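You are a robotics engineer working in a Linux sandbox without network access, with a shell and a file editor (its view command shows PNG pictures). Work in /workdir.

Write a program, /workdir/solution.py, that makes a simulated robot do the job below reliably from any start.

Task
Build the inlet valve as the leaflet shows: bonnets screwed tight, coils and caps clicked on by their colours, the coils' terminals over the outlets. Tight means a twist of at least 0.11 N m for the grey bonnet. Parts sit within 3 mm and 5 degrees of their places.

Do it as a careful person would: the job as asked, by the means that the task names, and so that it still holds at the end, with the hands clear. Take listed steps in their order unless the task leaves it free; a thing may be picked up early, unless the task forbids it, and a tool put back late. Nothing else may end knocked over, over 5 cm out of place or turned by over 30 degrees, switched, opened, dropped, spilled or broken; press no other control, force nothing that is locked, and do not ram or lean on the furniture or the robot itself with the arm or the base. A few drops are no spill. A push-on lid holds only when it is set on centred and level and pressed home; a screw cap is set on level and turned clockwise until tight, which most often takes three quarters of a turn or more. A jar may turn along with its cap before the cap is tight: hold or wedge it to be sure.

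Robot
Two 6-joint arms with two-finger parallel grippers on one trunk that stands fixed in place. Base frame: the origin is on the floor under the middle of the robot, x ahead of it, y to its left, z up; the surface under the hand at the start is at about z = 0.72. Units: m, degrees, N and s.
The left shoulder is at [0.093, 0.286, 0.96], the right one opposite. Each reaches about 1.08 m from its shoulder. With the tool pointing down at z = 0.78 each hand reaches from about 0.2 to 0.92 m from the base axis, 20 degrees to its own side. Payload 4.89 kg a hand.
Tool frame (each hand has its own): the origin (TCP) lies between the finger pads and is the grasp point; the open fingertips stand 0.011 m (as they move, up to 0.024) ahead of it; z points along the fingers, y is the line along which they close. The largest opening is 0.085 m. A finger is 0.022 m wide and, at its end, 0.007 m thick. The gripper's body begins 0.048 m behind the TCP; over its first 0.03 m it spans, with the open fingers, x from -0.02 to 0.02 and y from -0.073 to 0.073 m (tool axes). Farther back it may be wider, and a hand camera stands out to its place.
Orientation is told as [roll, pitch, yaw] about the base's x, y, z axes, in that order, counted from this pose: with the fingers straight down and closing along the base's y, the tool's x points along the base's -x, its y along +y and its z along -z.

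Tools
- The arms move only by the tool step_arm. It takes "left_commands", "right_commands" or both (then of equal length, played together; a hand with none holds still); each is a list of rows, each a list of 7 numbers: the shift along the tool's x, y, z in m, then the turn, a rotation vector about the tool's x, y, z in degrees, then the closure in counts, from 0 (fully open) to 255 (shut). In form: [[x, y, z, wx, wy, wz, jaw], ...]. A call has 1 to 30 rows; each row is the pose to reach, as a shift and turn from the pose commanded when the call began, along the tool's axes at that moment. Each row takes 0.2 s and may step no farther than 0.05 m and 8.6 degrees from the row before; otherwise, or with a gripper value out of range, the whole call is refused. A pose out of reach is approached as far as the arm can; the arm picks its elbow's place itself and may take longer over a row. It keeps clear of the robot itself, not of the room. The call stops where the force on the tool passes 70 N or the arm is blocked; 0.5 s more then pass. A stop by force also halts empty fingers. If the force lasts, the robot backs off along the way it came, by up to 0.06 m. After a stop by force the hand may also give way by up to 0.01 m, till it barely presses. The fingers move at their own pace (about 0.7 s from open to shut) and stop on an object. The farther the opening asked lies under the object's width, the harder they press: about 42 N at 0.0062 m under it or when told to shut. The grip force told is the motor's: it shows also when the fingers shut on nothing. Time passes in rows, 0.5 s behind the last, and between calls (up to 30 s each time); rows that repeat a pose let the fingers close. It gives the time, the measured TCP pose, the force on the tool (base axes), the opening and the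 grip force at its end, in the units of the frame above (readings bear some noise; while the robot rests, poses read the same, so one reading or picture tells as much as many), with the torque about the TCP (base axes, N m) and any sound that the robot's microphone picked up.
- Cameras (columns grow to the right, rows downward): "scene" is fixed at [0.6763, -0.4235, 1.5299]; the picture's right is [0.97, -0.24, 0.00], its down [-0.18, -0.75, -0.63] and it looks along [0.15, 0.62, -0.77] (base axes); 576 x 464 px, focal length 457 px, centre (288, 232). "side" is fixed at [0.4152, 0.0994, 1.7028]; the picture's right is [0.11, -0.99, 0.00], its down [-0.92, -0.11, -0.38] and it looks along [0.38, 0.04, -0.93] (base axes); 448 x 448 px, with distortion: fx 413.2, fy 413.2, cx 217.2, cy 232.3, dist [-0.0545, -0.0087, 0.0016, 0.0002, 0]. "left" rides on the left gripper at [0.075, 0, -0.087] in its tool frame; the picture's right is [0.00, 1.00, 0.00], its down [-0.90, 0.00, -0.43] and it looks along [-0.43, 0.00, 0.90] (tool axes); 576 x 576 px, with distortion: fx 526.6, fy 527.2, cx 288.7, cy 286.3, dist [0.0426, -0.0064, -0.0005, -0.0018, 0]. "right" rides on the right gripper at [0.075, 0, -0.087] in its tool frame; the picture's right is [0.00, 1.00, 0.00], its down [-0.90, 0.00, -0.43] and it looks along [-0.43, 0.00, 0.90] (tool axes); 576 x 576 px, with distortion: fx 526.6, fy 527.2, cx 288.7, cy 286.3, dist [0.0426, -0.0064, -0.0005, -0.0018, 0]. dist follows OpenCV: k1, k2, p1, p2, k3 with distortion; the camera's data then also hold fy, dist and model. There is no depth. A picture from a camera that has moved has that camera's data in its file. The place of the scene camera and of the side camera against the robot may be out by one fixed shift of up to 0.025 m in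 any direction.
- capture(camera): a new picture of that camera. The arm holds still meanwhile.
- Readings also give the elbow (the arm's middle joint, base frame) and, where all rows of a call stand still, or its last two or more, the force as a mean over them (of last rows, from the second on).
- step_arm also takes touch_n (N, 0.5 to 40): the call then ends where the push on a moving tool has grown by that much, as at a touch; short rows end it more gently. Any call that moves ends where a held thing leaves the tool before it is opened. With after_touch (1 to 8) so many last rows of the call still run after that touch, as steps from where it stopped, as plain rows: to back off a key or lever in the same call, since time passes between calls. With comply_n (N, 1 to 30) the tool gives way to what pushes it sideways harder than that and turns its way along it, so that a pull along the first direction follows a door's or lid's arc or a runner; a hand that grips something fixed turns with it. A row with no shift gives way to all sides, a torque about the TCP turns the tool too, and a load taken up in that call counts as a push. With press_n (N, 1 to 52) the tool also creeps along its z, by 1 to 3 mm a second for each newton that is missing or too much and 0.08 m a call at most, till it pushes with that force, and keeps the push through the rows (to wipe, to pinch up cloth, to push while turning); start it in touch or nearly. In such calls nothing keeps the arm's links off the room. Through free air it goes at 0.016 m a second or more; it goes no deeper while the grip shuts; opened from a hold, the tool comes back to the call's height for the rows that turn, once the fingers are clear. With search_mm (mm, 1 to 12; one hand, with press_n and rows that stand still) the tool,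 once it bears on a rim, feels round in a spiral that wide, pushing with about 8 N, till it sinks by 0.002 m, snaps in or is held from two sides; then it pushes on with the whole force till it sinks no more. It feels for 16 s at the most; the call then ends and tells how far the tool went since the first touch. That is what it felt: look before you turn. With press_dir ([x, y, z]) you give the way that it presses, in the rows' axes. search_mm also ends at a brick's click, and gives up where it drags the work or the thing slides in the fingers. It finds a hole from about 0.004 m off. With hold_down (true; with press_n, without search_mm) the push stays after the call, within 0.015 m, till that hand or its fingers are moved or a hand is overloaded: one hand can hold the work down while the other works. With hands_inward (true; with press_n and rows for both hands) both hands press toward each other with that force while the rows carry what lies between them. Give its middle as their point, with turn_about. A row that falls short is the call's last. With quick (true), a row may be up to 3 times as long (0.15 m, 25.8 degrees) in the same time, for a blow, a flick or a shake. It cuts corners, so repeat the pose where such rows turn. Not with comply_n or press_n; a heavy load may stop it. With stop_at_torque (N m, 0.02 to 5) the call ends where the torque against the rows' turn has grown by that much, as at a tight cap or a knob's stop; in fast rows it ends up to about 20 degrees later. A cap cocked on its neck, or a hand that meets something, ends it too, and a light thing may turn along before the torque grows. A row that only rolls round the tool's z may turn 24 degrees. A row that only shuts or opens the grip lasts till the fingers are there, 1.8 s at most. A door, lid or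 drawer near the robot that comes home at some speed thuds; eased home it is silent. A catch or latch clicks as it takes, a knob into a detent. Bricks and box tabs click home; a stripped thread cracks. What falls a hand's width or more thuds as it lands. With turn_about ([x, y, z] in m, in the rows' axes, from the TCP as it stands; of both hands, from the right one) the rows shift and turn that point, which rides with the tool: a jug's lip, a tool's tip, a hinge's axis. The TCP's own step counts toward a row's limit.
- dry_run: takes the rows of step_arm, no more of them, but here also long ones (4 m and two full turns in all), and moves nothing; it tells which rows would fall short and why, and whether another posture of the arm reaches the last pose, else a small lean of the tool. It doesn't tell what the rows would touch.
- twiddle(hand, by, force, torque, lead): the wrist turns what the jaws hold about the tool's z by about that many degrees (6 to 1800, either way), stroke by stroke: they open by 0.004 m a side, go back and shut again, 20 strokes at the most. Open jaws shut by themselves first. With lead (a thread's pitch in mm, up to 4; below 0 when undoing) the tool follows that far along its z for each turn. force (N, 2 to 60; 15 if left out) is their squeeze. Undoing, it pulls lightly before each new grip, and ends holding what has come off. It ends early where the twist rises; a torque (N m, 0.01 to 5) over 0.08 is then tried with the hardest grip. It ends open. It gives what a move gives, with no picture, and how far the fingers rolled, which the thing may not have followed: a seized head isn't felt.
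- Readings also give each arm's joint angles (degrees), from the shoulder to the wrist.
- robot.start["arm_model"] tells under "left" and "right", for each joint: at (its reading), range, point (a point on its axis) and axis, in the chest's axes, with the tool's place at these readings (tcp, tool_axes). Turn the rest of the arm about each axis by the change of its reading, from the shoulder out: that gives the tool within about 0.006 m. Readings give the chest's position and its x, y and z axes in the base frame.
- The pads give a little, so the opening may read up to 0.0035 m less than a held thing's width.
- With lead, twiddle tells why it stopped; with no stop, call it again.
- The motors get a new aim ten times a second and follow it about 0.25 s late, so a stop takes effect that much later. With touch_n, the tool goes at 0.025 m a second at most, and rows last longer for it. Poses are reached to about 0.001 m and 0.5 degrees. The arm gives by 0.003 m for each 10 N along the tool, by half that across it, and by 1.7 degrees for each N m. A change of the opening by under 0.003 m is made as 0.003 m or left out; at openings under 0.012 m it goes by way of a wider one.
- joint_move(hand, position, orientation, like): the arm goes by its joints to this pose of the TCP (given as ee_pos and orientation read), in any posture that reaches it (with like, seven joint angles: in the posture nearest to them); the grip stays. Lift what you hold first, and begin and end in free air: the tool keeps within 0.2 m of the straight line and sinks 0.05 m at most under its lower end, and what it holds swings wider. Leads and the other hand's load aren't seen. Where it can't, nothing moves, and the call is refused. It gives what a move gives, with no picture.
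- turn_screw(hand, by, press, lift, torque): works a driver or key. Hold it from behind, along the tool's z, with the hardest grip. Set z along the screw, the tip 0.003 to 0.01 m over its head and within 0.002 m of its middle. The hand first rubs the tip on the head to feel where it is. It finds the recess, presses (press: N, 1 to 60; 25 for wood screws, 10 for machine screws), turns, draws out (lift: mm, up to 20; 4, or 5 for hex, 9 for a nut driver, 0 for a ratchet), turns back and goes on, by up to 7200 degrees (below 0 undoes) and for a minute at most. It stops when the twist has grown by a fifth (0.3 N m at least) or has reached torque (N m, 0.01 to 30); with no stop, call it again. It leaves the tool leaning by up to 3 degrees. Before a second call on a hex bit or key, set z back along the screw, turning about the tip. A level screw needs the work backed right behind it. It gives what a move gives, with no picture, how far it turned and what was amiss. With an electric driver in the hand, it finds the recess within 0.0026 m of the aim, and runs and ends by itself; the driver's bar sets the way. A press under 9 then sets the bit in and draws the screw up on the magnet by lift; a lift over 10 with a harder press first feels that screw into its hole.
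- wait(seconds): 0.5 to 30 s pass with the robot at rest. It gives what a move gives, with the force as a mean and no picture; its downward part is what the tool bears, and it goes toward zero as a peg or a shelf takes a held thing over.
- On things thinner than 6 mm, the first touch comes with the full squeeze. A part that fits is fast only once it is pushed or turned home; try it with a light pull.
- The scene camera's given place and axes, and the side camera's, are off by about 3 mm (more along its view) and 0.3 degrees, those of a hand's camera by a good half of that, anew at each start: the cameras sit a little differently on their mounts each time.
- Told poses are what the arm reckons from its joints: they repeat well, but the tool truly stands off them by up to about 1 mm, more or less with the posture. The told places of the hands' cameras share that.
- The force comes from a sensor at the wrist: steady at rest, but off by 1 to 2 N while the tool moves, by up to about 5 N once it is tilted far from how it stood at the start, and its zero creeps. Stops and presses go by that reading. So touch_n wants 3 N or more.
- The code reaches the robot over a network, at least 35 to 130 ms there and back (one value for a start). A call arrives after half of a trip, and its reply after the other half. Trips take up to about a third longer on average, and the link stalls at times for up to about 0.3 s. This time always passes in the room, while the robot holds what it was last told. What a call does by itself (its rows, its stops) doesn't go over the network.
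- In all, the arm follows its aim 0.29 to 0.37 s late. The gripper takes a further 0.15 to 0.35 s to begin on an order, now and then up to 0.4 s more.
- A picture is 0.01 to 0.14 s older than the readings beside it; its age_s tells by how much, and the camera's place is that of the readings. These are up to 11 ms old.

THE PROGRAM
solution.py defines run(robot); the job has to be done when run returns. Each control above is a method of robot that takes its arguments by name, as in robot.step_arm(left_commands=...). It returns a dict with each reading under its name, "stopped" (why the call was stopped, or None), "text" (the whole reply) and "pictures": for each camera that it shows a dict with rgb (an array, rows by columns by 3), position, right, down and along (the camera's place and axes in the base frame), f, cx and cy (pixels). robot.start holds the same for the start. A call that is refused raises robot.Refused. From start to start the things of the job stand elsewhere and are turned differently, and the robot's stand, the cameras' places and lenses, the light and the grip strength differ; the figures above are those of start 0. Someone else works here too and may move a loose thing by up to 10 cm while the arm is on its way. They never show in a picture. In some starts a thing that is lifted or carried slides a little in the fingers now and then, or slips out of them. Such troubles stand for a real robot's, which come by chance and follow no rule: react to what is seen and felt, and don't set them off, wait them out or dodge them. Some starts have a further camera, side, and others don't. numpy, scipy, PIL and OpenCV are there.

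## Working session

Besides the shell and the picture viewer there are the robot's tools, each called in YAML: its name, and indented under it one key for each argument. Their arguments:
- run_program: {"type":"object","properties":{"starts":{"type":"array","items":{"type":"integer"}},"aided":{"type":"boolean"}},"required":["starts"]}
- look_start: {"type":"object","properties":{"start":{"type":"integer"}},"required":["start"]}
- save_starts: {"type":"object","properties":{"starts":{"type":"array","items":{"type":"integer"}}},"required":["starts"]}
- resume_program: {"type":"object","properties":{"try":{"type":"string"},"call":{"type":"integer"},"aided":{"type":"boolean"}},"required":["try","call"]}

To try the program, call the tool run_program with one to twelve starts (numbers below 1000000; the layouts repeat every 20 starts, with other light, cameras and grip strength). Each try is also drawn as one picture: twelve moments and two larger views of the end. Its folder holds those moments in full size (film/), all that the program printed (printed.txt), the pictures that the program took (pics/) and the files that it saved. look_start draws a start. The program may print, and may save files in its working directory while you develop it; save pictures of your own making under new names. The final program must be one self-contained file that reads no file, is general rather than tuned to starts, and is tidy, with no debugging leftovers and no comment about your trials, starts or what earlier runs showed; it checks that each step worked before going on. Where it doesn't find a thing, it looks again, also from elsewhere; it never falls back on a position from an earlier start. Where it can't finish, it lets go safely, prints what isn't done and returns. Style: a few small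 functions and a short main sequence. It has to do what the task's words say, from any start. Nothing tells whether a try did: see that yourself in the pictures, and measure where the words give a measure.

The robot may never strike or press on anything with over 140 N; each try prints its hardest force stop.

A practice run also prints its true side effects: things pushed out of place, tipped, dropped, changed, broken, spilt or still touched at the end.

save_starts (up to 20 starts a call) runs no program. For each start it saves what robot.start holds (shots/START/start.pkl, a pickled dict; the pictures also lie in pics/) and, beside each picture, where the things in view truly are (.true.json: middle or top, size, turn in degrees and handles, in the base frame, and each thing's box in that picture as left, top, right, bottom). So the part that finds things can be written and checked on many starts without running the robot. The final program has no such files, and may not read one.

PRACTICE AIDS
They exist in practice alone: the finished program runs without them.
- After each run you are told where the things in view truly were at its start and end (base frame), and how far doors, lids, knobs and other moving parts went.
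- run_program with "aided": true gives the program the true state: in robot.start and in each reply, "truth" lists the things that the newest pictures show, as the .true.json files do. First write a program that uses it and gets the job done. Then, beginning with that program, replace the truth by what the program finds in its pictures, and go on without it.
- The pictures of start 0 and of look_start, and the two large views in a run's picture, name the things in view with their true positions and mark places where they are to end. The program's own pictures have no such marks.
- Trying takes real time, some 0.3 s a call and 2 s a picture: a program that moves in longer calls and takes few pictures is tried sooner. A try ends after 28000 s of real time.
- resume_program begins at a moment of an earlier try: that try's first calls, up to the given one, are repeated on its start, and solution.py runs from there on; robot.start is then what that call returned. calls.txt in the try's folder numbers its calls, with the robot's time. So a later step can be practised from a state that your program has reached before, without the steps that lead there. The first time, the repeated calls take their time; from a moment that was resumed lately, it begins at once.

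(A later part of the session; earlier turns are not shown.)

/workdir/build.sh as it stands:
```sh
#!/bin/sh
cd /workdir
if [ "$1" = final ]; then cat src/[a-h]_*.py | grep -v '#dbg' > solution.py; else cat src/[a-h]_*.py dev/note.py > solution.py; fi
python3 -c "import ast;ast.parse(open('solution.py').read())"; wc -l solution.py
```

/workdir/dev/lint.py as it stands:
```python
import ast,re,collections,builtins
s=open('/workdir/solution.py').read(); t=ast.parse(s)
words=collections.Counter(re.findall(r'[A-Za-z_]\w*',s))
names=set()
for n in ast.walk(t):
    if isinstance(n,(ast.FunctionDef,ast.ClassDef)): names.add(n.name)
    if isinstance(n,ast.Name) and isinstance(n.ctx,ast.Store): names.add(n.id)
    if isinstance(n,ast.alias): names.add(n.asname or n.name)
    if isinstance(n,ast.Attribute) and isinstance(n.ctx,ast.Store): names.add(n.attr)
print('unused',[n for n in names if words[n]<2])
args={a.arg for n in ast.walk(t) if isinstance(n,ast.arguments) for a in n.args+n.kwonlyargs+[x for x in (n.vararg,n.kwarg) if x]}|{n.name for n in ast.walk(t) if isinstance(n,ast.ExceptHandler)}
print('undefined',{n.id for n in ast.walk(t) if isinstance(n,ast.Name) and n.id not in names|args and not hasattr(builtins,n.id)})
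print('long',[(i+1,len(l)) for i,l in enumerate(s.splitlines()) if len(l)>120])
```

```bash
cd /workdir && cat src/f_plan.py src/g_look.py
```

```text
# ---------------------------------------------------------------- planning

RUN_UP = 35                     # the straight way in to a grip
LEEWAY, LEAST_LEEWAY = 12, 5    # how much wider than the part the jaws open
MOST_LEAN = 68


class Bench:
    """The arms and what is known of the parts: loose ones in the base frame, fitted ones in the valve's."""

    def __init__(self, robot):
        self.arms = [Arm(robot, 'left'), Arm(robot, 'right')]
        self.loose, self.fitted = [], []
        self.lost = set()           # the names of parts that may have been dropped
        self.aside = np.zeros(3)    # a direction that varies the places to look from
        self.failed = []            # the tool's poses at grips that did not work

    @property
    def wanted(self):
        return [part for part in LEAFLET if part not in self.fitted]

    def other(self, arm):
        return self.arms[arm is self.arms[0]]

    def nearest_first(self, point):
        return sorted(self.arms, key=lambda arm: norm(arm.base - point))

    def like(self, sort):
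        return sorted((part for part in self.loose if part.name == sort.name), key=lambda part: -part.score)

    def short_of(self, sort):
        at_hand = [part for part in self.like(sort) if part.score > LIKELY]
        return len(at_hand) < sum(part.name == sort.name for part in self.wanted)

    def doubts(self, tools):
        """A cost for each of some poses of the tool that is like one that did not work."""
        offs = [inv(failed) @ tools for failed in self.failed]
        return 60 * sum([(norm(off[:, :3, 3], axis=1) < 20) & (norm(turn_of(off), axis=1) < 25) for off in offs],
                        np.zeros(len(tools)))

    def built(self, arm):
        return [(VALVE, arm.valve)] + [(part.kind.shape, arm.valve @ part.pose) for part in self.fitted]

    def lying_about(self, but=None):
        return [(part.kind.shape, part.pose) for part in self.loose if part.score > LIKELY and part is not but]

    def obstacles(self, arm, but=None):
        room = [(shape, arm.valve) for shape in (TABLE, SIDE_BENCHES, FIXTURE, LEAFLET_STAND, RAG)]
        return room + self.built(arm) + self.lying_about(but) + [(PARKED_HAND, self.other(arm).rest)]


def clearance(arm, tools, opening, things):
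    """For poses of the tool: the least gap, up to 15, between hand or wrist and the things."""
    balls = hand_balls(opening)
    middle, link, end = arm.wrist(tools)
    points = np.concatenate([balls[:, :3] @ tools[:, :3, :3].transpose(0, 2, 1) + tools[:, None, :3, 3],
                             np.stack([middle - 100 * link, end], 1)], 1)
    radii, gaps = np.r_[balls[:, 3], 76, 76] + 0 * points[..., 0], np.full(points.shape[:2], 15.0)
    for shape, frame in things:
        near = ((points - apply(frame, shape.centre)) ** 2) @ np.ones(3) < (shape.radius + radii + 15) ** 2
        gaps[near] = np.minimum(gaps[near], shape.distance(apply(inv(frame), points[near])) - radii[near])
    return gaps.min(1)


def room_to_grip(arm, tools, width, things, leeway=LEEWAY):
    """The least gap on the way in to grips and while the jaws shut; 0 where they are out of reach."""
    room = 8.0 * (arm.reaches(tools) & arm.reaches(tools @ shift(z=-RUN_UP)) & (lean_of(tools) < MOST_LEAN))
    for back, opening in [(0, width)] + [(back, width + leeway) for back in (0, RUN_UP / 2, RUN_UP)]:
        left = room > 0
        room[left] = np.minimum(room[left], clearance(arm, tools[left] @ shift(z=-back), opening, things))
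    return room


@dataclass
class Grip:
    arm: Arm
    tool: np.ndarray        # in the part's frame
    width: float
    leeway: float
    cost: float


def grips_on(bench, arm, part, straight):
    """The ways in which an arm can take a part where it is, the best first. Only straight ones can fit it."""
    kind, grips = part.kind, []
    bites = [(0, 4), (0, 6), (0, 9), (0, 13)] + [(side * (11 - bite), bite) for side in (-1, 1) for bite in (2.7, 5)]
    yaw, slant, aside, bite = np.array([(yaw, slant, *bite) for yaw in range(0, 360, 180 if kind.period else 10)
                                        for slant in ([0] if straight else range(-180, 180, 5))
                                        for bite in bites[:4 if straight else None]]).T
    for rank, (frame, width) in enumerate(kind.holds[:1 if straight else None]):
        tools = np.tile(frame, (len(yaw), 1, 1))
        tools[:, :3, :3] = frame[:3, :3] @ Rotation.from_euler('ZY', np.c_[yaw, slant + 180], degrees=True).as_matrix()
        tools[:, :, 3] += aside[:, None] * tools[:, :, 0] + (bite[:, None] - tip_depth(width)) * tools[:, :, 2]
        placed = part.pose @ tools
        skew = abs(placed[:, 2, 1])
        cost = (12 * min(rank, 2) + np.maximum(lean_of(placed), abs(slant)) + 60 * skew - 3 * bite + abs(aside)
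                + 0.03 * abs(arm.roll(placed) - arm.roll(arm.tool)) + bench.doubts(placed))
        fit = np.flatnonzero((lean_of(placed) < MOST_LEAN) & (skew < (0.5 if kind.period or straight else 0.2)))
        fit = fit[clearance(arm, tools[fit], width + 2, [(kind.shape, np.eye(4))]) > 0.5]
        for leeway in (LEEWAY, LEAST_LEEWAY):
            room = room_to_grip(arm, placed[fit], width, bench.obstacles(arm, but=part), leeway)
            grips += [Grip(arm, tools[i], width, leeway, cost[i] + 40 / gap + 6 * (LEEWAY - leeway))
                      for i, gap in zip(fit, room) if gap > 1]
            fit = fit[room <= 1]
    return sorted(grips, key=lambda grip: grip.cost)


def best_place(bench, grip, part, places):
    """The best of some poses at which the part can be let go from this grip, or None. Early ones are preferred."""
    arm, tools = grip.arm, places @ grip.tool
    room = room_to_grip(arm, tools, grip.width, bench.obstacles(arm, but=part))
    costs = np.linspace(0, 5, len(places)) + 40 / room.clip(0.1) + 0.05 * abs(arm.roll(tools))
    return places[room > 1][costs[room > 1].argmin()] if (room > 1).any() else None


def seats_for(arm, target):
    return arm.valve @ target.pose @ [turn(z=yaw) for yaw in range(0, 360, target.kind.period or 15)]


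def spot_for(bench, grip, part, turned, yaws=range(0, 360, 30)):
    """A pose on the bare table, in both arms' reach, in which the part can be left turned so, or None."""
    rest, balls = part.kind.shape.resting(pose(turn=turn_of(turned))), hand_balls(grip.width)
    if lean_of(rest @ grip.tool) > MOST_LEAN or (apply(rest @ grip.tool, balls[:, :3])[:, 2] < balls[:, 3] + 1).any():
        return None
    spots = [spot for spot in apply(grip.arm.valve, STAGING)
             if all(norm(spot - other.middle) > 75 for other in bench.loose if other is not part)]
    spots.sort(key=lambda spot: norm(spot[:2] - (600, 0)))
    return best_place(bench, grip, part, [pose(spot, (0, 0, yaw)) for spot in spots[:16] for yaw in yaws] @ rest)


def spot_to_lie(bench, grip, part):
    """A spot where the part lies crosswise, ready to be stood up; a coil lies with its terminals up."""
    if part.kind is COIL:
        return spot_for(bench, grip, part, turn(y=90), (90, -90))
    spin = np.degrees(np.arctan2(grip.tool[1, 2], grip.tool[0, 2]))
    return spot_for(bench, grip, part, turn(y=part.kind.lying) @ turn(z=-spin), [90 * grip.arm.sign])


def plan(bench, part, target):
    """A grip, the pose to take the part to, and whether that is its seat or a spot to take it anew; or None."""
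    for arm in bench.nearest_first(part.middle):
        for grip in grips_on(bench, arm, part, straight=True):
            if (place := best_place(bench, grip, part, seats_for(arm, target))) is not None:
                return grip, place, True
    grips = [grip for arm in bench.arms for grip in grips_on(bench, arm, part, straight=False)]
    for turned, grip in product((turn(), None, turn(y=180), part.pose), sorted(grips, key=lambda grip: grip.cost)):
        place = spot_to_lie(bench, grip, part) if turned is None else spot_for(bench, grip, part, turned)
        if place is not None:
            return grip, place, False
    return None


def strokes(arm, part, yaw, length):
    """Ways in which the shut fingers can slide a part so far in that direction, as rows of the tool's poses."""
    shape, way = part.kind.shape, turn(z=yaw)[:3, 0]
    foot = apply(part.pose, shape.creases[:, :3])[:, 2].min()
    for height, spin in product(foot + tip_depth(0) + (3, 11), range(0, 360, 90)):
        tools = np.array([pose((*part.middle[:2], height) + along * way, (0, 0, yaw + spin)) @ DOWN
                          for along in range(-60, length, 2)])
        gaps = clearance(arm, tools, 0, [(shape, part.pose)])
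        touch = np.argmax(gaps < 1)
        if touch and gaps.min() < 0 and arm.reaches(tools).all():
            yield tools[touch - 1:touch + length // 2 + 1]


def plan_push(bench, arm, part, target):
    """For a part that is hemmed in: where the shut fingers start, and the shift after which it can be taken.

    They may brush the rag, but as little as can be."""
    things, pushes = bench.obstacles(arm), []
    hard = [(shape, frame) for shape, frame in things if shape is not RAG]
    points = apply(part.pose, part.kind.shape.creases[:, :3]) + (0, 0, 2)
    for length, yaw in product((30, 50, 80), range(0, 360, 15)):
        way = length * turn(z=yaw)[:3, 0]
        swept = points + np.linspace(0, way, 16)[:, None]
        gaps = np.array([shape.distance(apply(inv(frame), swept)).min(1) for shape, frame in things])
        if (gaps > gaps[:, :1].clip(max=0) - 0.5).all():
            pushes += [(length - 5 * clearance(arm, tools, 0, things).min() + bench.doubts(tools)[0], tools[0], way)
                       for tools in strokes(arm, part, yaw, length) if clearance(arm, tools, 0, hard).min() > 1]
    for _, start, way in sorted(pushes, key=lambda push: push[0]):
        if plan(bench, Part(part.kind, part.colour, shift(*0.75 * way) @ part.pose), target):
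            return start, shift(*way)
    raise Mishap('there is no way to take it')


# ---------------------------------------------------------------- looking

AIMS = np.array([turn(*lean) @ turn(z=yaw) @ DOWN for yaw in range(0, 360, 15)
                 for lean in grid(*[range(-36, 37, 12)] * 2) if norm(lean) < 40])


def look(bench, arm, point, ahead, earlier=(), side=(0, 0)):
    """A picture of a point that is so far ahead of the tool, from a given side or another than the earlier ones."""
    tools = shift(*point) @ AIMS @ shift(z=-ahead)
    tools = tools[arm.reaches(tools) & (clearance(arm, tools, WIDE_OPEN, bench.obstacles(arm)) > 12)]
    if not len(tools):
        if ahead > 400:
            raise Mishap('a place is out of sight')
        return look(bench, arm, point, ahead + 40, earlier)
    eyes = (tools @ EYE)[:, :3]
    cost = lean_of(tools) + 0.1 * abs(arm.roll(tools)) - 100 * tools[:, :2, 0] @ side
    for view in earlier:
        cost += 3 * np.maximum(0, 42 - np.degrees(norm(unit(eyes - point) - unit(view.eye - point), axis=1)))
    for shape, frame in bench.obstacles(arm):
        if shape.distance(apply(inv(frame), point)) > 3:
            cost += 200 * (shape.cast(apply(inv(frame), point), apply(inv(frame), eyes)) < 1).any(0)
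    bench.other(arm).park()
    arm.opening = WIDE_OPEN
    if not arm.travel(tools[cost.argmin()]):
        raise Mishap('the hand met something')
    return arm.view()


def measure_valve(bench, arm):
    """Finds the valve near where the arm takes it to be, feels its height, and calibrates the camera on it."""
    shifts = grid(*[range(-40, 41, 2)] * 2)
    for ahead in (200, 260, 320):
        views = [look(bench, arm, apply(arm.valve, (10, 0, 20)), ahead)]
        _, valve = best_match(VALVE_MARKS, None, [arm.valve @ turn(z=a) for a in range(-8, 9, 2)], views, shifts)[0]
        valve = settle(VALVE_MARKS, valve, views, (5, 5, 3, 0, 0, 3))
        if match(VALVE_MARKS, None, valve, views)[0] > LIKELY:
            break
        shifts = 1.5 * shifts
    else:
        raise Mishap('the valve body is not to be seen')
    arm.valve, arm.white = valve, white_of(views[0], valve)
    for ahead in (150, 70, 70):
        views.append(look(bench, arm, apply(valve, (10, 0, BLOCK_TOP)), ahead, views[-2:]))
    arm.opening = 0
    arm.travel(valve @ shift(0, 32 * arm.sign, BLOCK_TOP + tip_depth(0) + 10) @ DOWN)
    arm.move(arm.tool @ shift(z=18), pace=1.5, touch_n=4)
    arm.press(6)
    valve[2, 3] = arm.tool[2, 3] - tip_depth(0) - BLOCK_TOP
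    arm.valve, arm.mount = calibrate(valve, views), views[0].mount
    note(arm.side, 'valve', arm.valve[:3, 3], heading(arm.valve), arm.mount[:3, 3], np.array([match(VALVE_MARKS, None, arm.valve, [v])[0] for v in views]))  #dbg


def find_valve(bench, pictures):
    """Lets each arm measure the valve for itself, starting from where the first pictures show the mat."""
    valve = find_mat([View(picture) for picture in pictures])
    for arm in bench.arms:
        arm.valve = valve
        measure_valve(bench, arm)
        valve = arm.valve


def take_stock(bench, arm, views):
    """Brings the list of loose parts up to date with what these pictures show."""
    def gone(part):
        shape = part.kind.shape
        showing = [view for view in views if view.shows(apply(part.pose, shape.creases[:, :3])).mean() > 0.8]
        return showing and match(shape, part.colour, part.pose, showing, grid(*[range(-2, 3)] * 2)).max() < 0.25

    for view in views:
        view.hide(bench.built(arm))
    known = [part for part in bench.loose if not gone(part)]
    bench.loose = find_parts(bench.wanted, views, arm.valve, known, bench.lost)
    for v in views: v.log.update(tag='stock', n=len(bench.fitted), loose=[(p.name, p.pose, p.score) for p in bench.loose])  #dbg


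def survey(bench, wide=False):
    """Looks over the mat and round it or, if wide, over the whole table."""
    stations = grid([125, -30, -185, -280][:3 + wide], [100, 330, 520][:2 + wide]) + 50 * bench.aside
    bench.loose = []
    for arm in bench.arms[::-1]:
        points = apply(arm.valve, stations * (1, arm.sign, 1))
        take_stock(bench, arm, [look(bench, arm, point, 220, side=(-1, 0)) for point in points])
    note('survey', [f'{p.kind.name[:4]} {p.score:.2f} t{tilt_of(p.pose):.0f} ' for p in bench.loose if p.score < 0.7], len(bench.loose))  #dbg


def close_views(bench, arm, part):
    """Two near pictures of a part from different sides. One in which something hides it is taken anew."""
    views, scores, shifts = [], [], grid(*[range(-16, 17)] * 2)
    for end in (1, -1, 0, 0):
        if len(views) < 2 or sorted(scores)[-2] < 0.6 * max(scores):
            side = end * part.pose[:2, :3] @ part.kind.ends + 0.4 * bench.aside[:2]
            views.append(look(bench, arm, part.middle, 75, views, side))
            scores.append(match(part.kind.shape, part.colour, part.pose, views[-1:], shifts).max())
    if len(views) > 2: note('  views', np.array(scores))  #dbg
    return [views[i] for i in np.argsort(scores)[-2:]]


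def look_closely(bench, part):
    """The part as near pictures show it, or None if it is not there."""
    arm = bench.nearest_first(part.middle)[0]
    views = close_views(bench, arm, part)
    bench.loose.remove(part)
    take_stock(bench, arm, views)
    if over(PLATE, arm.valve, part.middle):
        bench.loose = distinct(bench.loose + search_perched(part, part.middle, views, arm.valve))
    note('  close', [f'{p.score:.2f} t{tilt_of(p.pose):.0f} {true_of(views[0], p, p.pose)}' for p in bench.like(part) if norm(p.middle - part.middle) < 25])  #dbg
    return next((found for found in bench.like(part)
                 if found.score > LIKELY and norm(found.middle - part.middle) < 25), None)


def sits(bench, arm, target):
    """Whether two pictures show a part upright in its seat."""
    shape, seat = target.kind.shape, arm.valve @ target.pose
    views = [arm.view()]
    views.append(look(bench, arm, apply(seat, (0, 0, shape.height)), 75, views))
    views = [view.hide(bench.built(arm)) for view in views]
    seat = settle(shape, seat, views, (1, 1, 0.3, 0, 0, 0), (2, 1.3, 0.8, 0.5))
    for v in views: v.log.update(tag='sits', n=len(bench.fitted))  #dbg
    colour = target.colour if target.kind is STRAINER else None     # a strainer's edges are faint
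    note('  sits', match(shape, colour, seat, views), true_of(views[0], target, arm.valve @ target.pose))  #dbg
    return match(shape, colour, seat, views)[0] > (0.3 if target.kind is PLUNGER else 0.44)


def check_seats(bench):
    """Strikes off any laid-in part that nothing covers and that no longer sits in its seat."""
    arm = bench.arms[0]
    for target in bench.fitted[::-1]:
        middles = [part.middle for part in bench.fitted] + [apply(inv(arm.valve), part.middle) for part in bench.loose]
        covered = any(norm(off[:2]) < 20 and off[2] > 0 for off in middles - target.middle)
        if target.kind in LAID_IN and not covered:
            look(bench, arm, apply(arm.valve, target.middle), 75)
            bench.fitted.remove(target)
            if sits(bench, arm, target):
                bench.fitted.append(target)


def look_on_valve(bench, target):
    """Seeks a dropped part in its seat, and wherever else over the valve its colour shows most."""
    arm, shape, views = bench.arms[0], target.kind.shape, []
    points = apply(arm.valve, grid(range(-50, 76, 5), range(-95, 96, 5), range(15, 90, 5)))
    for solid, frame in bench.built(arm):
        points = points[solid.distance(apply(inv(frame), points)) > 0.7 * shape.half[0, 0]]
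    for _ in range(3):
        views.append(look(bench, arm, points.mean(0), 130, views, bench.aside[:2]))
    heat = sum(sample(blur(view.tint(target.colour), 1.5 * shape.half[0, 0]), view.project(points)[None])
               for view in views)
    for point in (apply(arm.valve, target.middle), points[heat.argmax()]):
        bench.loose.append(Part(target.kind, target.colour, shift(*point - shape.centre), 1))
        if found := look_closely(bench, bench.loose[-1]):
            found.score = 1     # it is taken before the others of its sort
            return


def look_again(bench, target, attempt):
    """After a mishap: looks over the bench, each time from other places, and over the valve."""
    bench.lost.add(target.name)
    bench.aside = turn(z=135 * attempt)[:3, 0]
    survey(bench, wide=attempt > 1)
    if attempt > 1 or bench.short_of(target):
        look_on_valve(bench, target)
    if not bench.short_of(target):      # else it may lie on a seat and hide what is in it
        check_seats(bench)
```

```bash
cd /workdir && cat src/h_handle.py; cat dev/note.py dev/x_stress2.py
```

```text
# ---------------------------------------------------------------- handling

TIGHT, LEAD = 0.16, 2       # the bonnets' twist in N m, with a margin over what is asked; their thread's pitch
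MOST_ATTEMPTS = 8


def holding(grip, part):
    return (0.6 * part.kind.holds[0][1] < grip.arm.width < grip.width + 2.5) and grip.arm.read('gripper_force') > 1


def pick_up(bench, grip, part):
    arm, shape = grip.arm, part.kind.shape
    bench.other(arm).park()
    bench.loose.remove(part)
    arm.opening = grip.width + grip.leeway
    if not arm.travel(part.pose @ grip.tool @ shift(z=-RUN_UP)):
        raise Mishap('the hand met something')
    view = arm.view().hide(bench.built(arm) + bench.lying_about())
    frame = settle(shape, part.pose, [view], (0.7, 0.7, 0.2, 0, 0, 0), (1.5, 1, 0.5))
    note('  pregrasp', frame[:3, 3] - part.pose[:3, 3], match(shape, part.colour, frame, [view]), view.edges(shape, frame)[3], true_of(view, part, frame))  #dbg
    view.log.update(tag='pre', name=part.name, pose=part.pose, n=len(bench.fitted))  #dbg
    score = max(match(shape, colour, frame, [view])[0] for colour in (part.colour, None))   # shadow dims colours
    if view.edges(shape, frame)[3] > 0.5 and score < 0.3:
        raise Mishap('it has moved')
    tool = frame @ grip.tool
    arm.move(tool @ shift(z=5 - RUN_UP), tool, pace=5, touch_n=6)
    if norm(arm.tool[:3, 3] - tool[:3, 3]) > 2.5:
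        raise Mishap('the fingers met something')
    arm.grip(grip.width - part.kind.squeeze)
    note('  grip', arm.width, grip.width, arm.read('gripper_force'), arm.read('wrist_force'), (inv(tool) @ arm.tool)[:3, 3])  #dbg
    if not holding(grip, part):
        raise Mishap('the jaws missed it')
    x, _, z = (inv(tool) @ arm.tool)[:3, 3]
    grip.tool = grip.tool @ shift(x, 0, z)


def carry(grip, part, place):
    arrived = grip.arm.travel(place @ grip.tool)
    if not holding(grip, part):
        raise Mishap('it slipped out')
    if not arrived:
        raise Mishap('the hand met something')


def let_go(grip):
    grip.arm.grip(grip.width + LEEWAY)
    grip.arm.move(grip.arm.tool @ shift(z=-RUN_UP), pace=12)


def set_down(bench, grip, part, place):
    carry(grip, part, shift(z=15) @ place)
    grip.arm.move(shift(z=-3) @ place @ grip.tool, pace=1.5, touch_n=3)
    note('  down', (grip.arm.tool - place @ grip.tool)[:3, 3], grip.arm.read('wrist_force'))  #dbg
    let_go(grip)
    bench.loose.append(Part(part.kind, part.colour, place, 1))


def enter(bench, grip, part, place):
    """Brings a part over its seat, looks where that is now, and lowers the part in or on to it."""
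    arm, kind = grip.arm, part.kind
    carry(grip, part, shift(z=kind.entry - kind.seat + 12) @ place)
    view = arm.view().hide(bench.built(arm)[1:] + [(kind.shape, arm.tool @ inv(grip.tool))])
    valve = settle(VALVE_MARKS, arm.valve, [view], (0.7, 0.7, 0, 0, 0, 0.4), (2, 1.3, 0.8, 0.5))
    view.log.update(tag='hand', name=part.name, pose=arm.tool @ inv(grip.tool), n=len(bench.fitted))  #dbg
    note('  valve', valve[:2, 3] - arm.valve[:2, 3], heading(valve) - heading(arm.valve), match(VALVE_MARKS, None, valve, [view]), 'in hand', true_of(view, part, arm.tool @ inv(grip.tool)))  #dbg
    home, arm.valve, arm.heard = valve @ inv(arm.valve) @ place @ grip.tool, valve, ''
    arm.move(shift(z=kind.entry - kind.seat + 9) @ home)
    arm.move(shift(z=-1) @ home, pace=2, touch_n=5)
    note('  down', (arm.tool - home)[:3, 3], arm.read('wrist_force'))  #dbg
    for options in ({}, {'search_mm': 4}):
        if not holding(grip, part) and not arm.clicked:
            raise Mishap('it slipped out')
        arm.press(kind.push, **options)
        note('  eased', (arm.tool - home)[:3, 3], arm.read('wrist_force'))  #dbg
        if arm.tool[2, 3] - home[2, 3] < kind.slack or arm.clicked:
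            return
    raise Mishap('it does not go in')


def screw_tight(grip):
    """Turns a bonnet till the wrist feels it tight. One that binds early or never takes is taken off again."""
    arm, turned, tight = grip.arm, 0, False
    for _ in range(4):
        if not tight:
            reply = arm.call('twiddle', hand=arm.side, by=1800, force=30, torque=TIGHT, lead=LEAD)
            turned, tight = turned + reply.get('fingers rolled', 0), 'rose to the torque' in str(reply['stopped'])
            note('  twiddle', turned, reply['stopped'], arm.tool[2, 3], [k for k in reply if k not in arm.robot.start])  #dbg
    if not tight or turned < 720:
        arm.call('twiddle', hand=arm.side, by=-min(turned + 360, 1800), force=30, lead=-LEAD)
        arm.grip(grip.width - BONNET.squeeze)
        raise Mishap('its thread does not take')


def clicks(arm, forces):
    for force in forces:
        if not arm.clicked:
            arm.press(force)
            note('  eased', arm.tool[2, 3], arm.read('wrist_force'))  #dbg
    return arm.clicked


def click_on(grip, part):
    """Presses a part home: from the grip as long as that holds, then with the fingertips on its top."""
    arm = grip.arm
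    top = shift(z=part.kind.shape.height + tip_depth(20) - grip.tool[2, 3]) @ arm.tool
    if clicks(arm, (20, 28)):
        return
    let_go(grip)
    arm.grip(20)
    arm.move(shift(z=8) @ top)
    arm.move(shift(z=-8) @ top, pace=2, touch_n=5)
    if not clicks(arm, (36, 44, 52, 52)):
        let_go(grip)
        raise Mishap('it does not click')


def push_free(bench, part, target):
    """Slides a part away from what hems it in."""
    arm = bench.nearest_first(part.middle)[0]
    bench.loose.remove(part)
    start, way = plan_push(bench, arm, part, target)
    note('PUSH', part.name, part.middle, way[:3, 3])  #dbg
    arm.opening = 0
    if not (arm.travel(start @ shift(z=-RUN_UP)) and arm.move(start, way @ start, pace=3, touch_n=6)):
        bench.failed.append(start)
        raise Mishap('the fingers met something')
    bench.loose.append(Part(part.kind, part.colour, way @ part.pose, 1))


def handle(bench, part, target):
    """Takes a part to its seat or, failing that, to a better spot. Tells whether it is fitted."""
    if not (planned := plan(bench, part, target)):
        push_free(bench, part, target)
        return False
    grip, place, final = planned
    note(part.name, part.score, part.middle, 'tilt', tilt_of(part.pose), grip.arm.side, 'w', grip.width, 'lean', lean_of(part.pose @ grip.tool), lean_of(place @ grip.tool), 'to', place[:3, 3], tilt_of(place), final, 't', max(a.reply['t'] for a in bench.arms))  #dbg
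    try:
        pick_up(bench, grip, part)
        stress(bench, grip, part, place)  #dbg
        if not final:
            set_down(bench, grip, part, place)
            return False
        enter(bench, grip, part, place)
        if part.kind is BONNET:
            screw_tight(grip)
        elif part.kind in CLICKED_ON:
            click_on(grip, part)
    except Mishap:
        bench.failed.append(part.pose @ grip.tool)
        if holding(grip, part) and (spot := spot_for(bench, grip, part, place)) is not None:
            set_down(bench, grip, part, spot)
        else:
            let_go(grip)
        raise
    let_go(grip)
    if part.kind in CLICKED_ON and not grip.arm.clicked:
        raise Mishap('it came off again')
    if part.kind in LAID_IN and not sits(bench, grip.arm, target):
        raise Mishap('it does not sit right')
    return True


def fetch(bench, target):
    """Fits the likeliest part of the target's sort, by way of other spots where it has to."""
    for _ in range(10):
        parts = bench.like(target)
        if parts and (part := look_closely(bench, parts[0])) and handle(bench, part, target):
            return
    raise Mishap('none is at hand')


def build(bench):
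    """Fits the parts in the leaflet's order. After a mishap it looks over everything, and tries again."""
    mishaps = Counter()
    while bench.wanted:
        target = bench.wanted[0]
        try:
            fetch(bench, target)
            bench.fitted.append(target)
            bench.aside = np.zeros(3)
        except Mishap as mishap:
            note('MISHAP', target.name, mishap)  #dbg
            print(f'{target.name}: {mishap}')
            mishaps[target] += 1
            if mishaps[target] == MOST_ATTEMPTS:
                raise Mishap(f'could not fit the {target.name}') from None
            with suppress(Mishap):
                look_again(bench, target, mishaps[target])


def run(robot):
    bench = Bench(robot)
    try:
        find_valve(bench, robot.start['pictures'].values())
        survey(bench)
        build(bench)
    except Mishap as mishap:
        print(f'Stopped: {mishap}. Not fitted:', ', '.join(part.name for part in bench.wanted))
    for arm in bench.arms:
        with suppress(Mishap):
            arm.park()


def note(*items):
    with np.printoptions(precision=2, suppress=True):
        print(*[f'{i:.2f}' if isinstance(i, (float, np.floating)) else i for i in items], file=open('notes.txt', 'a'))


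LOG = []


def logged_view(arm):
    import pickle
    reply = arm.robot.capture(camera=arm.side)
    view = View(reply['pictures'][arm.side], arm.mount, arm.white).hide([(fingers(arm.width), arm.tool)])
    view.log = dict(side=arm.side, mount=arm.mount, white=arm.white, valve=arm.valve, tool=arm.tool, width=arm.width, truth=reply.get('truth'), tag='', t=arm.reply['t'])
    LOG.append(view.log)
    pickle.dump(LOG, open('log.pkl', 'wb'))
    return view


def true_of(view, part, frame):
    c = apply(frame, part.kind.shape.centre - (7 * (part.kind is COIL), 0, 0))
    ts = [t for t in view.log['truth'] or [] if t['name'].endswith(part.kind.name)]
    if not ts:
        return ''
    t = min(ts, key=lambda t: norm(1000 * np.array(t['centre']) - c))
    d = 1000 * np.array(t['centre']) - c
    bad = norm(d) > 2.2 or abs(t['tilt'] - tilt_of(frame)) > 3
    return f"{'OFF' if bad else 'true'} {(d @ view.log['tool'][:3, :3]).round(1)} tilt {t['tilt']}/{tilt_of(frame):.0f}"


def trace(arm, control, arguments):
    r = arm.reply
    odd = {k: str(v)[:160] for k, v in r.items() if v and (k in ('stopped', 'heard') or 'reach' in k) or 'leant' in k or 'hardest' in k}
    if 'touch_n' in arguments and 'changed by as much' in odd.get('stopped', ''):
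        del odd['stopped']
    if odd:
        note('   !', r['t'], control, odd)


def stress(bench, grip, part, place):
    pass


DROPPED, RNG = set(), []


def stress(bench, grip, part, place):
    """Lets parts fall over or near the valve, to exercise the recovery."""
    arm = grip.arm
    if not RNG:
        RNG.append(np.random.default_rng(int(1e5 * abs(arm.mount[0, 3]))))
    rng = RNG[0]
    if len(bench.fitted) in DROPPED or place[2, 3] < TABLE_Z + 25:
        return
    DROPPED.add(len(bench.fitted))
    if rng.random() > 0.25:
        return
    goal = place @ grip.tool
    way = unit((arm.tool - goal)[:3, 3] * (1, 1, 0)) * rng.uniform(0, 90)
    arm.travel(shift(*way[:2], TRAVEL_Z - goal[2, 3]) @ goal @ turn(*rng.normal(0, 6, 2)))
    arm.grip(grip.width + 8)
    note('DROP', part.name, arm.tool[:3, 3] - arm.valve[:3, 3])
```

```bash
cd /workdir && export OMP_NUM_THREADS=1 OPENBLAS_NUM_THREADS=1 && ./build.sh final && python3 dev/lint.py; ./build.sh; cat dev/lib.py | head -40; cat dev/t_plan.py; cat dev/t23.py; cat dev/mkresume.py
```

```text
1291 solution.py
unused ['run']
undefined set()
long []
1357 solution.py
from util import *
import glob as _g
for _f in sorted(_g.glob('/workdir/src/[a-h]_*.py')): exec(open(_f).read())
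np.set_printoptions(precision=2, suppress=True, linewidth=170)
RUNS = {int(d.split('start')[1]): d for d in _g.glob('/workdir/runs/00[67]_start*') if os.path.exists(d+'/data.pkl')}
def data(s): return pickle.load(open(RUNS[s]+'/data.pkl','rb'))
def draw(view, items, scale=1, crop=None):
    im = np.clip(view.rgb,0,255).astype(np.uint8)[:,:,::-1]
    im = cv2.resize(im, None, fx=scale, fy=scale, interpolation=cv2.INTER_CUBIC)
    for it in items:
        shape, frame = it[:2]; col = it[2] if len(it)>2 else (255,0,255)
        _, px, _, _ = view.edges(shape, frame)
        for p in px:
            q=((p+0.5)*scale-0.5).round().astype(int)
            if 0<=q[0]<im.shape[1] and 0<=q[1]<im.shape[0]: im[q[1],q[0]]=col
            if scale>1.5: cv2.circle(im,tuple(int(a) for a in q),1,col,-1)
    if crop is not None:
        c=(view.project(crop[0])*scale).astype(int); r=crop[1]
        im=cv2.copyMakeBorder(im,r,r,r,r,0); c=np.clip(c,0,[im.shape[1]-2*r,im.shape[0]-2*r]); im=im[c[1]:c[1]+2*r,c[0]:c[0]+2*r]
    return np.ascontiguousarray(im)
CAL=pickle.load(open('/workdir/dev/cal.pkl','rb'))
KINDS={k.name:k for k in (DIAPHRAGM,PLUNGER,BONNET,STRAINER,CAP,COIL)}
def views_of(s,want='survey'):
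    log,_=data(s); o=[]
    for tag,sd,pic,tool,w in log:
        if (isinstance(tag,dict) if want=='close' else tag==want):
            m,f,wh=CAL[s,sd]; v=View(pic,m,wh).hide([(fingers(w),tool)]); v.side=sd; v.tag=tag; o.append(v)
    return o
def true_part(t):
    w=t['name'].split(); k=KINDS[w[-1]]; c=1000*np.array(t['centre'])
    f=shift(*c)@turn(z=t['yaw']+90)@turn(y=-t['tilt'] if t['tilt']>60 else 0)@shift(7 if k is COIL else 0,0,-k.shape.height/2)
    return Part(k,w[0],f)
from scene import *
for s in map(int,sys.argv[1:]):
    b=scene(s); a=b.arms[0]
    o=[]; t0=time.process_time()
    for target in LEAFLET:
        part=next(p for p in b.loose if p.name==target.name); txt=''
        for k in range(4):
            try: g,place,final=plan(b,part,target)
            except TypeError as m: txt+=f' FAIL{(part.middle-a.valve[:3,3]).round()}'; b.loose.remove(part); break
            bite=g.tool[2,3]-tip_depth(g.width)
            if not final: txt+=f"{g.arm.side[0]}(t{tilt_of(part.pose):.0f} w{g.width:.0f} {tilt_of(part.pose@g.tool@DOWN):.0f}>{tilt_of(place@g.tool@DOWN):.0f}{' LY' if tilt_of(place)>1 else ''})"
            else: txt+=f"{g.arm.side[0].upper()}{bite:.0f}"
            b.loose.remove(part)
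            if final: break
            part=Part(part.kind,part.colour,place,1); b.loose.append(part)
        b.fitted.append(target); o.append(target.kind.name[:3]+':'+txt if len(txt)>3 else txt[0])
    print(s,f'{time.process_time()-t0:.0f}s',' '.join(o),flush=True)
from runlib import *
import sys,time
D=pickle.load(open('/workdir/dev/sv18.pkl','rb'))
sets=[]
for d,LL in D.items():
    pl=list({tuple(t['centre']):t for l,_ in LL for t in l['truth']}.values())
    for r in ('r0','r2'):
        sets.append((d[-2:]+r,pl,LL[0][0]['valve'],[(pic,l['mount'],l['white'],l['width'],l['tool']) for l,pic in LL if l['tag']==r]))
for s in sorted(RUNS):
    log,_=data(s); m,f,wh=CAL[s,'left']
    sets.append((str(s),truth(s),f,[(pic,m,wh,w,tool) for tag,sd,pic,tool,w in log if sd=='left' and tag=='survey']))
for name,tr,valve,P in sets[int(sys.argv[1])::2]:
    t0=time.time()
    vs=[View(pic,m,wh).hide([(fingers(w),tool),(VALVE,valve)]) for pic,m,wh,w,tool in P]
    ps=find_parts(LEAFLET[:9],vs,valve,[],None)
    pl=[p for p in ps if p.kind is PLUNGER]; row=[]
    for t in tr:
        if 'plunger' in t['name']:
            m=[p for p in pl if norm(p.middle-1000*np.array(t['centre']))<20]
            row.append(f"{m[0].score:.2f}/t{tilt_of(m[0].pose):.0f}" if m else 'MISS'); pl=[p for p in pl if p not in m[:1]]
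    print(name,*row,'false',[f'{p.score:.2f}' for p in pl],f'{time.time()-t0:.0f}s',flush=True)
"""mkresume.py RUN CALL : appends a run() that goes on from that call with the logged calibration"""
import sys,pickle,os
d='/workdir/runs/'+sys.argv[1]; t=float([l for l in open(d+'/calls.txt') if l.split()[0]==sys.argv[2]][0].split()[1])
L=pickle.load(open(d+'/log.pkl','rb')); n=[l['n'] for l in L if 'n' in l and l['t']>=t][0]
cal={l['side']:[l[k].tolist() for k in ('mount','white','valve')] for l in L if l['t']<=t and 'side' in l}
os.system('/workdir/build.sh')
open('/workdir/solution.py','a').write(f'''

def run(robot):
    robot.start.setdefault('arm_model', {{s: {{'point': [[0.06, g * 0.42, 0]]}} for s, g in (('left', 1), ('right', -1))}})
    bench = Bench(robot)
    for arm in bench.arms:
        arm.mount, arm.white, arm.valve = map(np.array, {cal}[arm.side])
    bench.fitted = LEAFLET[:{n}]
    survey(bench)
    for target in LEAFLET[{n}:{n+int(sys.argv[3])}]:
        fit(bench, target)
''')
print(t,n)
```

```bash
cd /workdir && diff -r dev/keep/src_020 src | head -400
```

```text
diff -r dev/keep/src_020/a_geom.py src/a_geom.py
7a8
> from collections import Counter
diff -r dev/keep/src_020/b_models.py src/b_models.py
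58c58
<     90, 0, [hold(24, 10), hold(18, 10)], seat=45, entry=54.5, slack=4, push=6)
---
>     90, 0, [hold(24, 10), hold(18, 10), hold(15, 30, 0, 90)], seat=45, entry=54.5, slack=4, push=6)
75a76
> LAID_IN, CLICKED_ON = (DIAPHRAGM, PLUNGER, STRAINER), (CAP, COIL)
diff -r dev/keep/src_020/d_find.py src/d_find.py
47a48,56
> def attitudes(kind, step, tips, spins):
>     """A part's turns: upright, upside down, and tipped and spun by those angles, each headed all round."""
>     frames = [turn(z=yaw) @ turn(y=flip) for flip in (0, 180) for yaw in range(0, kind.period or 1, step)]
>     frames += [turn(z=yaw) @ turn(y=tip) @ turn(z=spin) for yaw, tip, spin in product(range(0, 360, step), tips, spins)]
>     if kind is PLUNGER:     # its ends are alike: the one that is up, or nearer to the robot, is its top
>         return [frame for frame in frames if 9 * frame[2, 2] - frame[0, 2] > -0.01]
>     return frames
> 
> 
51,56c60,61
<     frames = [turn(z=yaw) @ turn(y=flip) for flip in (0, 180) for yaw in range(0, kind.period or 1, 15)]
<     frames += [turn(z=yaw) @ turn(y=kind.lying) @ turn(z=spin)
<                for yaw in range(0, 360, 15) for spin in range(0, kind.period or 1, kind.period // 4 or 1)]
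<     if kind is PLUNGER:     # its ends are alike: the one that is up, or nearer to the robot, is its top
<         frames = [frame for frame in frames if frame[2, 2] - frame[0, 2] > -0.01]
<     return [kind.shape.resting(frame) for frame in frames]
---
>     spins = range(0, kind.period or 1, kind.period // 4 or 1)
>     return [kind.shape.resting(frame) for frame in attitudes(kind, 15, [kind.lying], spins)]
92,98c97,100
< def search(kind, colour, point, views, valve):
<     """The best fit of a part that rests near a point, in a list that is empty if nothing fits."""
<     shifts = grid(*[np.linspace(-0.5, 0.5, 17) * (kind.shape.radius + 8)] * 2)
<     shifts[:, 2] = floor_under(valve, point + shifts) - valve[2, 3]
<     views = [view for view in views if view.shows(point + shifts).any()]
<     found = best_match(kind.shape, colour, shift(*point[:2], valve[2, 3]) @ rest_poses(kind), views, shifts)
<     starts = []
---
> def search(sort, frames, shifts, views, valve):
>     """The best fit of a sort of part near some poses, in a list that is empty if nothing fits."""
>     kind, leads = sort.kind, []
>     found = best_match(kind.shape, sort.colour, frames, views, shifts)
100,102c102,105
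<         if score > max(0.3, found[0][0] - 0.12) and all(norm(turn_of(inv(other) @ frame)) > 40 for other in starts):
<             starts.append(frame)
<     parts = [refine(Part(kind, colour, frame), views, valve) for frame in starts[:8 if kind.period or kind is CAP else 3]]
---
>         if score > max(0.3, found[0][0] - 0.12) and all(norm(turn_of(inv(other) @ frame)) > 40 for other in leads):
>             leads.append(frame)
>     most = 8 if kind.period or any(kind.ends) else 3
>     parts = [refine(Part(kind, sort.colour, frame), views, valve) for frame in leads[:most]]
108a112,126
> def search_resting(sort, point, views, valve):
>     """Seeks a part that stands or lies on the bench near a point."""
>     shifts = grid(*[np.linspace(-0.5, 0.5, 17) * (sort.kind.shape.radius + 8)] * 2)
>     shifts[:, 2] = floor_under(valve, point + shifts) - valve[2, 3]
>     views = [view for view in views if view.shows(point + shifts).any()]
>     return search(sort, shift(*point[:2], valve[2, 3]) @ rest_poses(sort.kind), shifts, views, valve)
> 
> 
> def search_perched(sort, point, views, valve):
>     """Seeks a part that has caught on the valve near a point, turned any way."""
>     turns = attitudes(sort.kind, 20, range(18, 180, 18), range(0, sort.kind.period or 1, 30))
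>     frames = shift(*point) @ turns @ shift(*-sort.kind.shape.centre)
>     return search(sort, frames, 2.5 * grid(range(-5, 6), range(-5, 6), range(-4, 7, 2)), views, valve)
> 
> 
113a132,140
> def distinct(parts):
>     """The fits that are good enough, less those that share their place with a better one."""
>     kept = []
>     for part in sorted(parts, key=lambda part: -part.score):
>         if part.score > DOUBTFUL and not any(overlap(part, other) for other in kept):
>             kept.append(part)
>     return kept
> 
> 
121c148
<     """The known parts and all else that looks like a wanted one. A lost one is also sought beside the valve."""
---
>     """The known parts and all else that looks like a wanted one. Lost ones are also sought beside the valve."""
128c155
<             in_bounds = sort.name == lost if over(PLATE, valve, spot) else on_bench(valve, spot)
---
>             in_bounds = sort.name in lost if over(PLATE, valve, spot) else on_bench(valve, spot)
131,136c158,159
<                 parts += search(sort.kind, sort.colour, spot, views, valve)
<     kept = []
<     for part in sorted(parts, key=lambda part: -part.score):
<         if part.score > DOUBTFUL and not any(overlap(part, other) for other in kept):
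<             kept.append(part)
<     return kept
---
>                 parts += search_resting(sort, spot, views, valve)
>     return distinct(parts)
diff -r dev/keep/src_020/f_plan.py src/f_plan.py
5c5,6
< RUN_UP, LEEWAY = 35, 12     # the straight way in to a grip; how much wider than the part the jaws open
---
> RUN_UP = 35                     # the straight way in to a grip
> LEEWAY, LEAST_LEEWAY = 12, 5    # how much wider than the part the jaws open
15c16
<         self.lost = None            # the name of a part that may have been dropped
---
>         self.lost = set()           # the names of parts that may have been dropped
31a33,36
>     def short_of(self, sort):
>         at_hand = [part for part in self.like(sort) if part.score > LIKELY]
>         return len(at_hand) < sum(part.name == sort.name for part in self.wanted)
> 
62c67
< def room_to_grip(arm, tools, width, things):
---
> def room_to_grip(arm, tools, width, things, leeway=LEEWAY):
65c70
<     for back, opening in [(0, width)] + [(back, width + LEEWAY) for back in (0, RUN_UP / 2, RUN_UP)]:
---
>     for back, opening in [(0, width)] + [(back, width + leeway) for back in (0, RUN_UP / 2, RUN_UP)]:
75a81
>     leeway: float
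92,94d97
<         room = 1.0 * ((lean_of(placed) < MOST_LEAN) & (skew < (0.5 if kind.period or straight else 0.2)))
<         room[room > 0] = clearance(arm, tools[room > 0], width + 2, [(kind.shape, np.eye(4))]) - 0.5
<         room[room > 0] = room_to_grip(arm, placed[room > 0], width, bench.obstacles(arm, but=part))
96,97c99,106
<                 + 40 / room.clip(0.1) + 0.03 * abs(arm.roll(placed) - arm.roll(arm.tool)) + bench.doubts(placed))
<         grips += [Grip(arm, tools[i], width, cost[i]) for i in np.flatnonzero(room > 1)]
---
>                 + 0.03 * abs(arm.roll(placed) - arm.roll(arm.tool)) + bench.doubts(placed))
>         fit = np.flatnonzero((lean_of(placed) < MOST_LEAN) & (skew < (0.5 if kind.period or straight else 0.2)))
>         fit = fit[clearance(arm, tools[fit], width + 2, [(kind.shape, np.eye(4))]) > 0.5]
>         for leeway in (LEEWAY, LEAST_LEEWAY):
>             room = room_to_grip(arm, placed[fit], width, bench.obstacles(arm, but=part), leeway)
>             grips += [Grip(arm, tools[i], width, leeway, cost[i] + 40 / gap + 6 * (LEEWAY - leeway))
>                       for i, gap in zip(fit, room) if gap > 1]
>             fit = fit[room <= 1]
153,154c162,164
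<         touch = np.argmax(clearance(arm, tools, 0, [(shape, part.pose)]) < 1)
<         if touch and arm.reaches(tools).all():
---
>         gaps = clearance(arm, tools, 0, [(shape, part.pose)])
>         touch = np.argmax(gaps < 1)
>         if touch and gaps.min() < 0 and arm.reaches(tools).all():
diff -r dev/keep/src_020/g_look.py src/g_look.py
107,110c107
<         found = max((refine(Part(part.kind, part.colour, part.pose @ turn(z=yaw)), views, arm.valve)
<                      for yaw in range(0, part.kind.period or 1, 90)), key=lambda found: found.score)
<         if found.score > DOUBTFUL:
<             bench.loose.append(found)
---
>         bench.loose = distinct(bench.loose + search_perched(part, part.middle, views, arm.valve))
126a124,164
> 
> 
> def check_seats(bench):
>     """Strikes off any laid-in part that nothing covers and that no longer sits in its seat."""
>     arm = bench.arms[0]
>     for target in bench.fitted[::-1]:
>         middles = [part.middle for part in bench.fitted] + [apply(inv(arm.valve), part.middle) for part in bench.loose]
>         covered = any(norm(off[:2]) < 20 and off[2] > 0 for off in middles - target.middle)
>         if target.kind in LAID_IN and not covered:
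>             look(bench, arm, apply(arm.valve, target.middle), 75)
>             bench.fitted.remove(target)
>             if sits(bench, arm, target):
>                 bench.fitted.append(target)
> 
> 
> def look_on_valve(bench, target):
>     """Seeks a dropped part in its seat, and wherever else over the valve its colour shows most."""
>     arm, shape, views = bench.arms[0], target.kind.shape, []
>     points = apply(arm.valve, grid(range(-50, 76, 5), range(-95, 96, 5), range(15, 90, 5)))
>     for solid, frame in bench.built(arm):
>         points = points[solid.distance(apply(inv(frame), points)) > 0.7 * shape.half[0, 0]]
>     for _ in range(3):
>         views.append(look(bench, arm, points.mean(0), 130, views, bench.aside[:2]))
>     heat = sum(sample(blur(view.tint(target.colour), 1.5 * shape.half[0, 0]), view.project(points)[None])
>                for view in views)
>     for point in (apply(arm.valve, target.middle), points[heat.argmax()]):
>         bench.loose.append(Part(target.kind, target.colour, shift(*point - shape.centre), 1))
>         if found := look_closely(bench, bench.loose[-1]):
>             found.score = 1     # it is taken before the others of its sort
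>             return
> 
> 
> def look_again(bench, target, attempt):
>     """After a mishap: looks over the bench, each time from other places, and over the valve."""
>     bench.lost.add(target.name)
>     bench.aside = turn(z=135 * attempt)[:3, 0]
>     survey(bench, wide=attempt > 1)
>     if attempt > 1 or bench.short_of(target):
>         look_on_valve(bench, target)
>     if not bench.short_of(target):      # else it may lie on a seat and hide what is in it
>         check_seats(bench)
diff -r dev/keep/src_020/h_handle.py src/h_handle.py
5a6
> MOST_ATTEMPTS = 8
16c17
<     arm.opening = grip.width + LEEWAY
---
>     arm.opening = grip.width + grip.leeway
147c148
<         elif part.kind in (CAP, COIL):
---
>         elif part.kind in CLICKED_ON:
157c158
<     if part.kind in (CAP, COIL) and not grip.arm.clicked:
---
>     if part.kind in CLICKED_ON and not grip.arm.clicked:
159c160
<     if part.kind in (DIAPHRAGM, PLUNGER, STRAINER) and not sits(bench, grip.arm, target):
---
>     if part.kind in LAID_IN and not sits(bench, grip.arm, target):
173,176c174,178
< def fit(bench, target):
<     """Fits a part. After a mishap it looks over the bench and the seat, and tries again."""
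<     bench.aside = np.zeros(3)
<     for attempt in range(8):
---
> def build(bench):
>     """Fits the parts in the leaflet's order. After a mishap it looks over everything, and tries again."""
>     mishaps = Counter()
>     while bench.wanted:
>         target = bench.wanted[0]
178,181d179
<             if attempt:
<                 bench.lost, bench.aside = target.name, turn(z=135 * attempt)[:3, 0]
<                 survey(bench, wide=attempt > 1)
<                 bench.loose.append(Part(target.kind, target.colour, bench.arms[0].valve @ target.pose, 1))
184c182
<             return
---
>             bench.aside = np.zeros(3)
188c186,190
<     raise Mishap(f'could not fit the {target.name}')
---
>             mishaps[target] += 1
>             if mishaps[target] == MOST_ATTEMPTS:
>                 raise Mishap(f'could not fit the {target.name}') from None
>             with suppress(Mishap):
>                 look_again(bench, target, mishaps[target])
196,197c198
<         for target in LEAFLET:
<             fit(bench, target)
---
>         build(bench)
```

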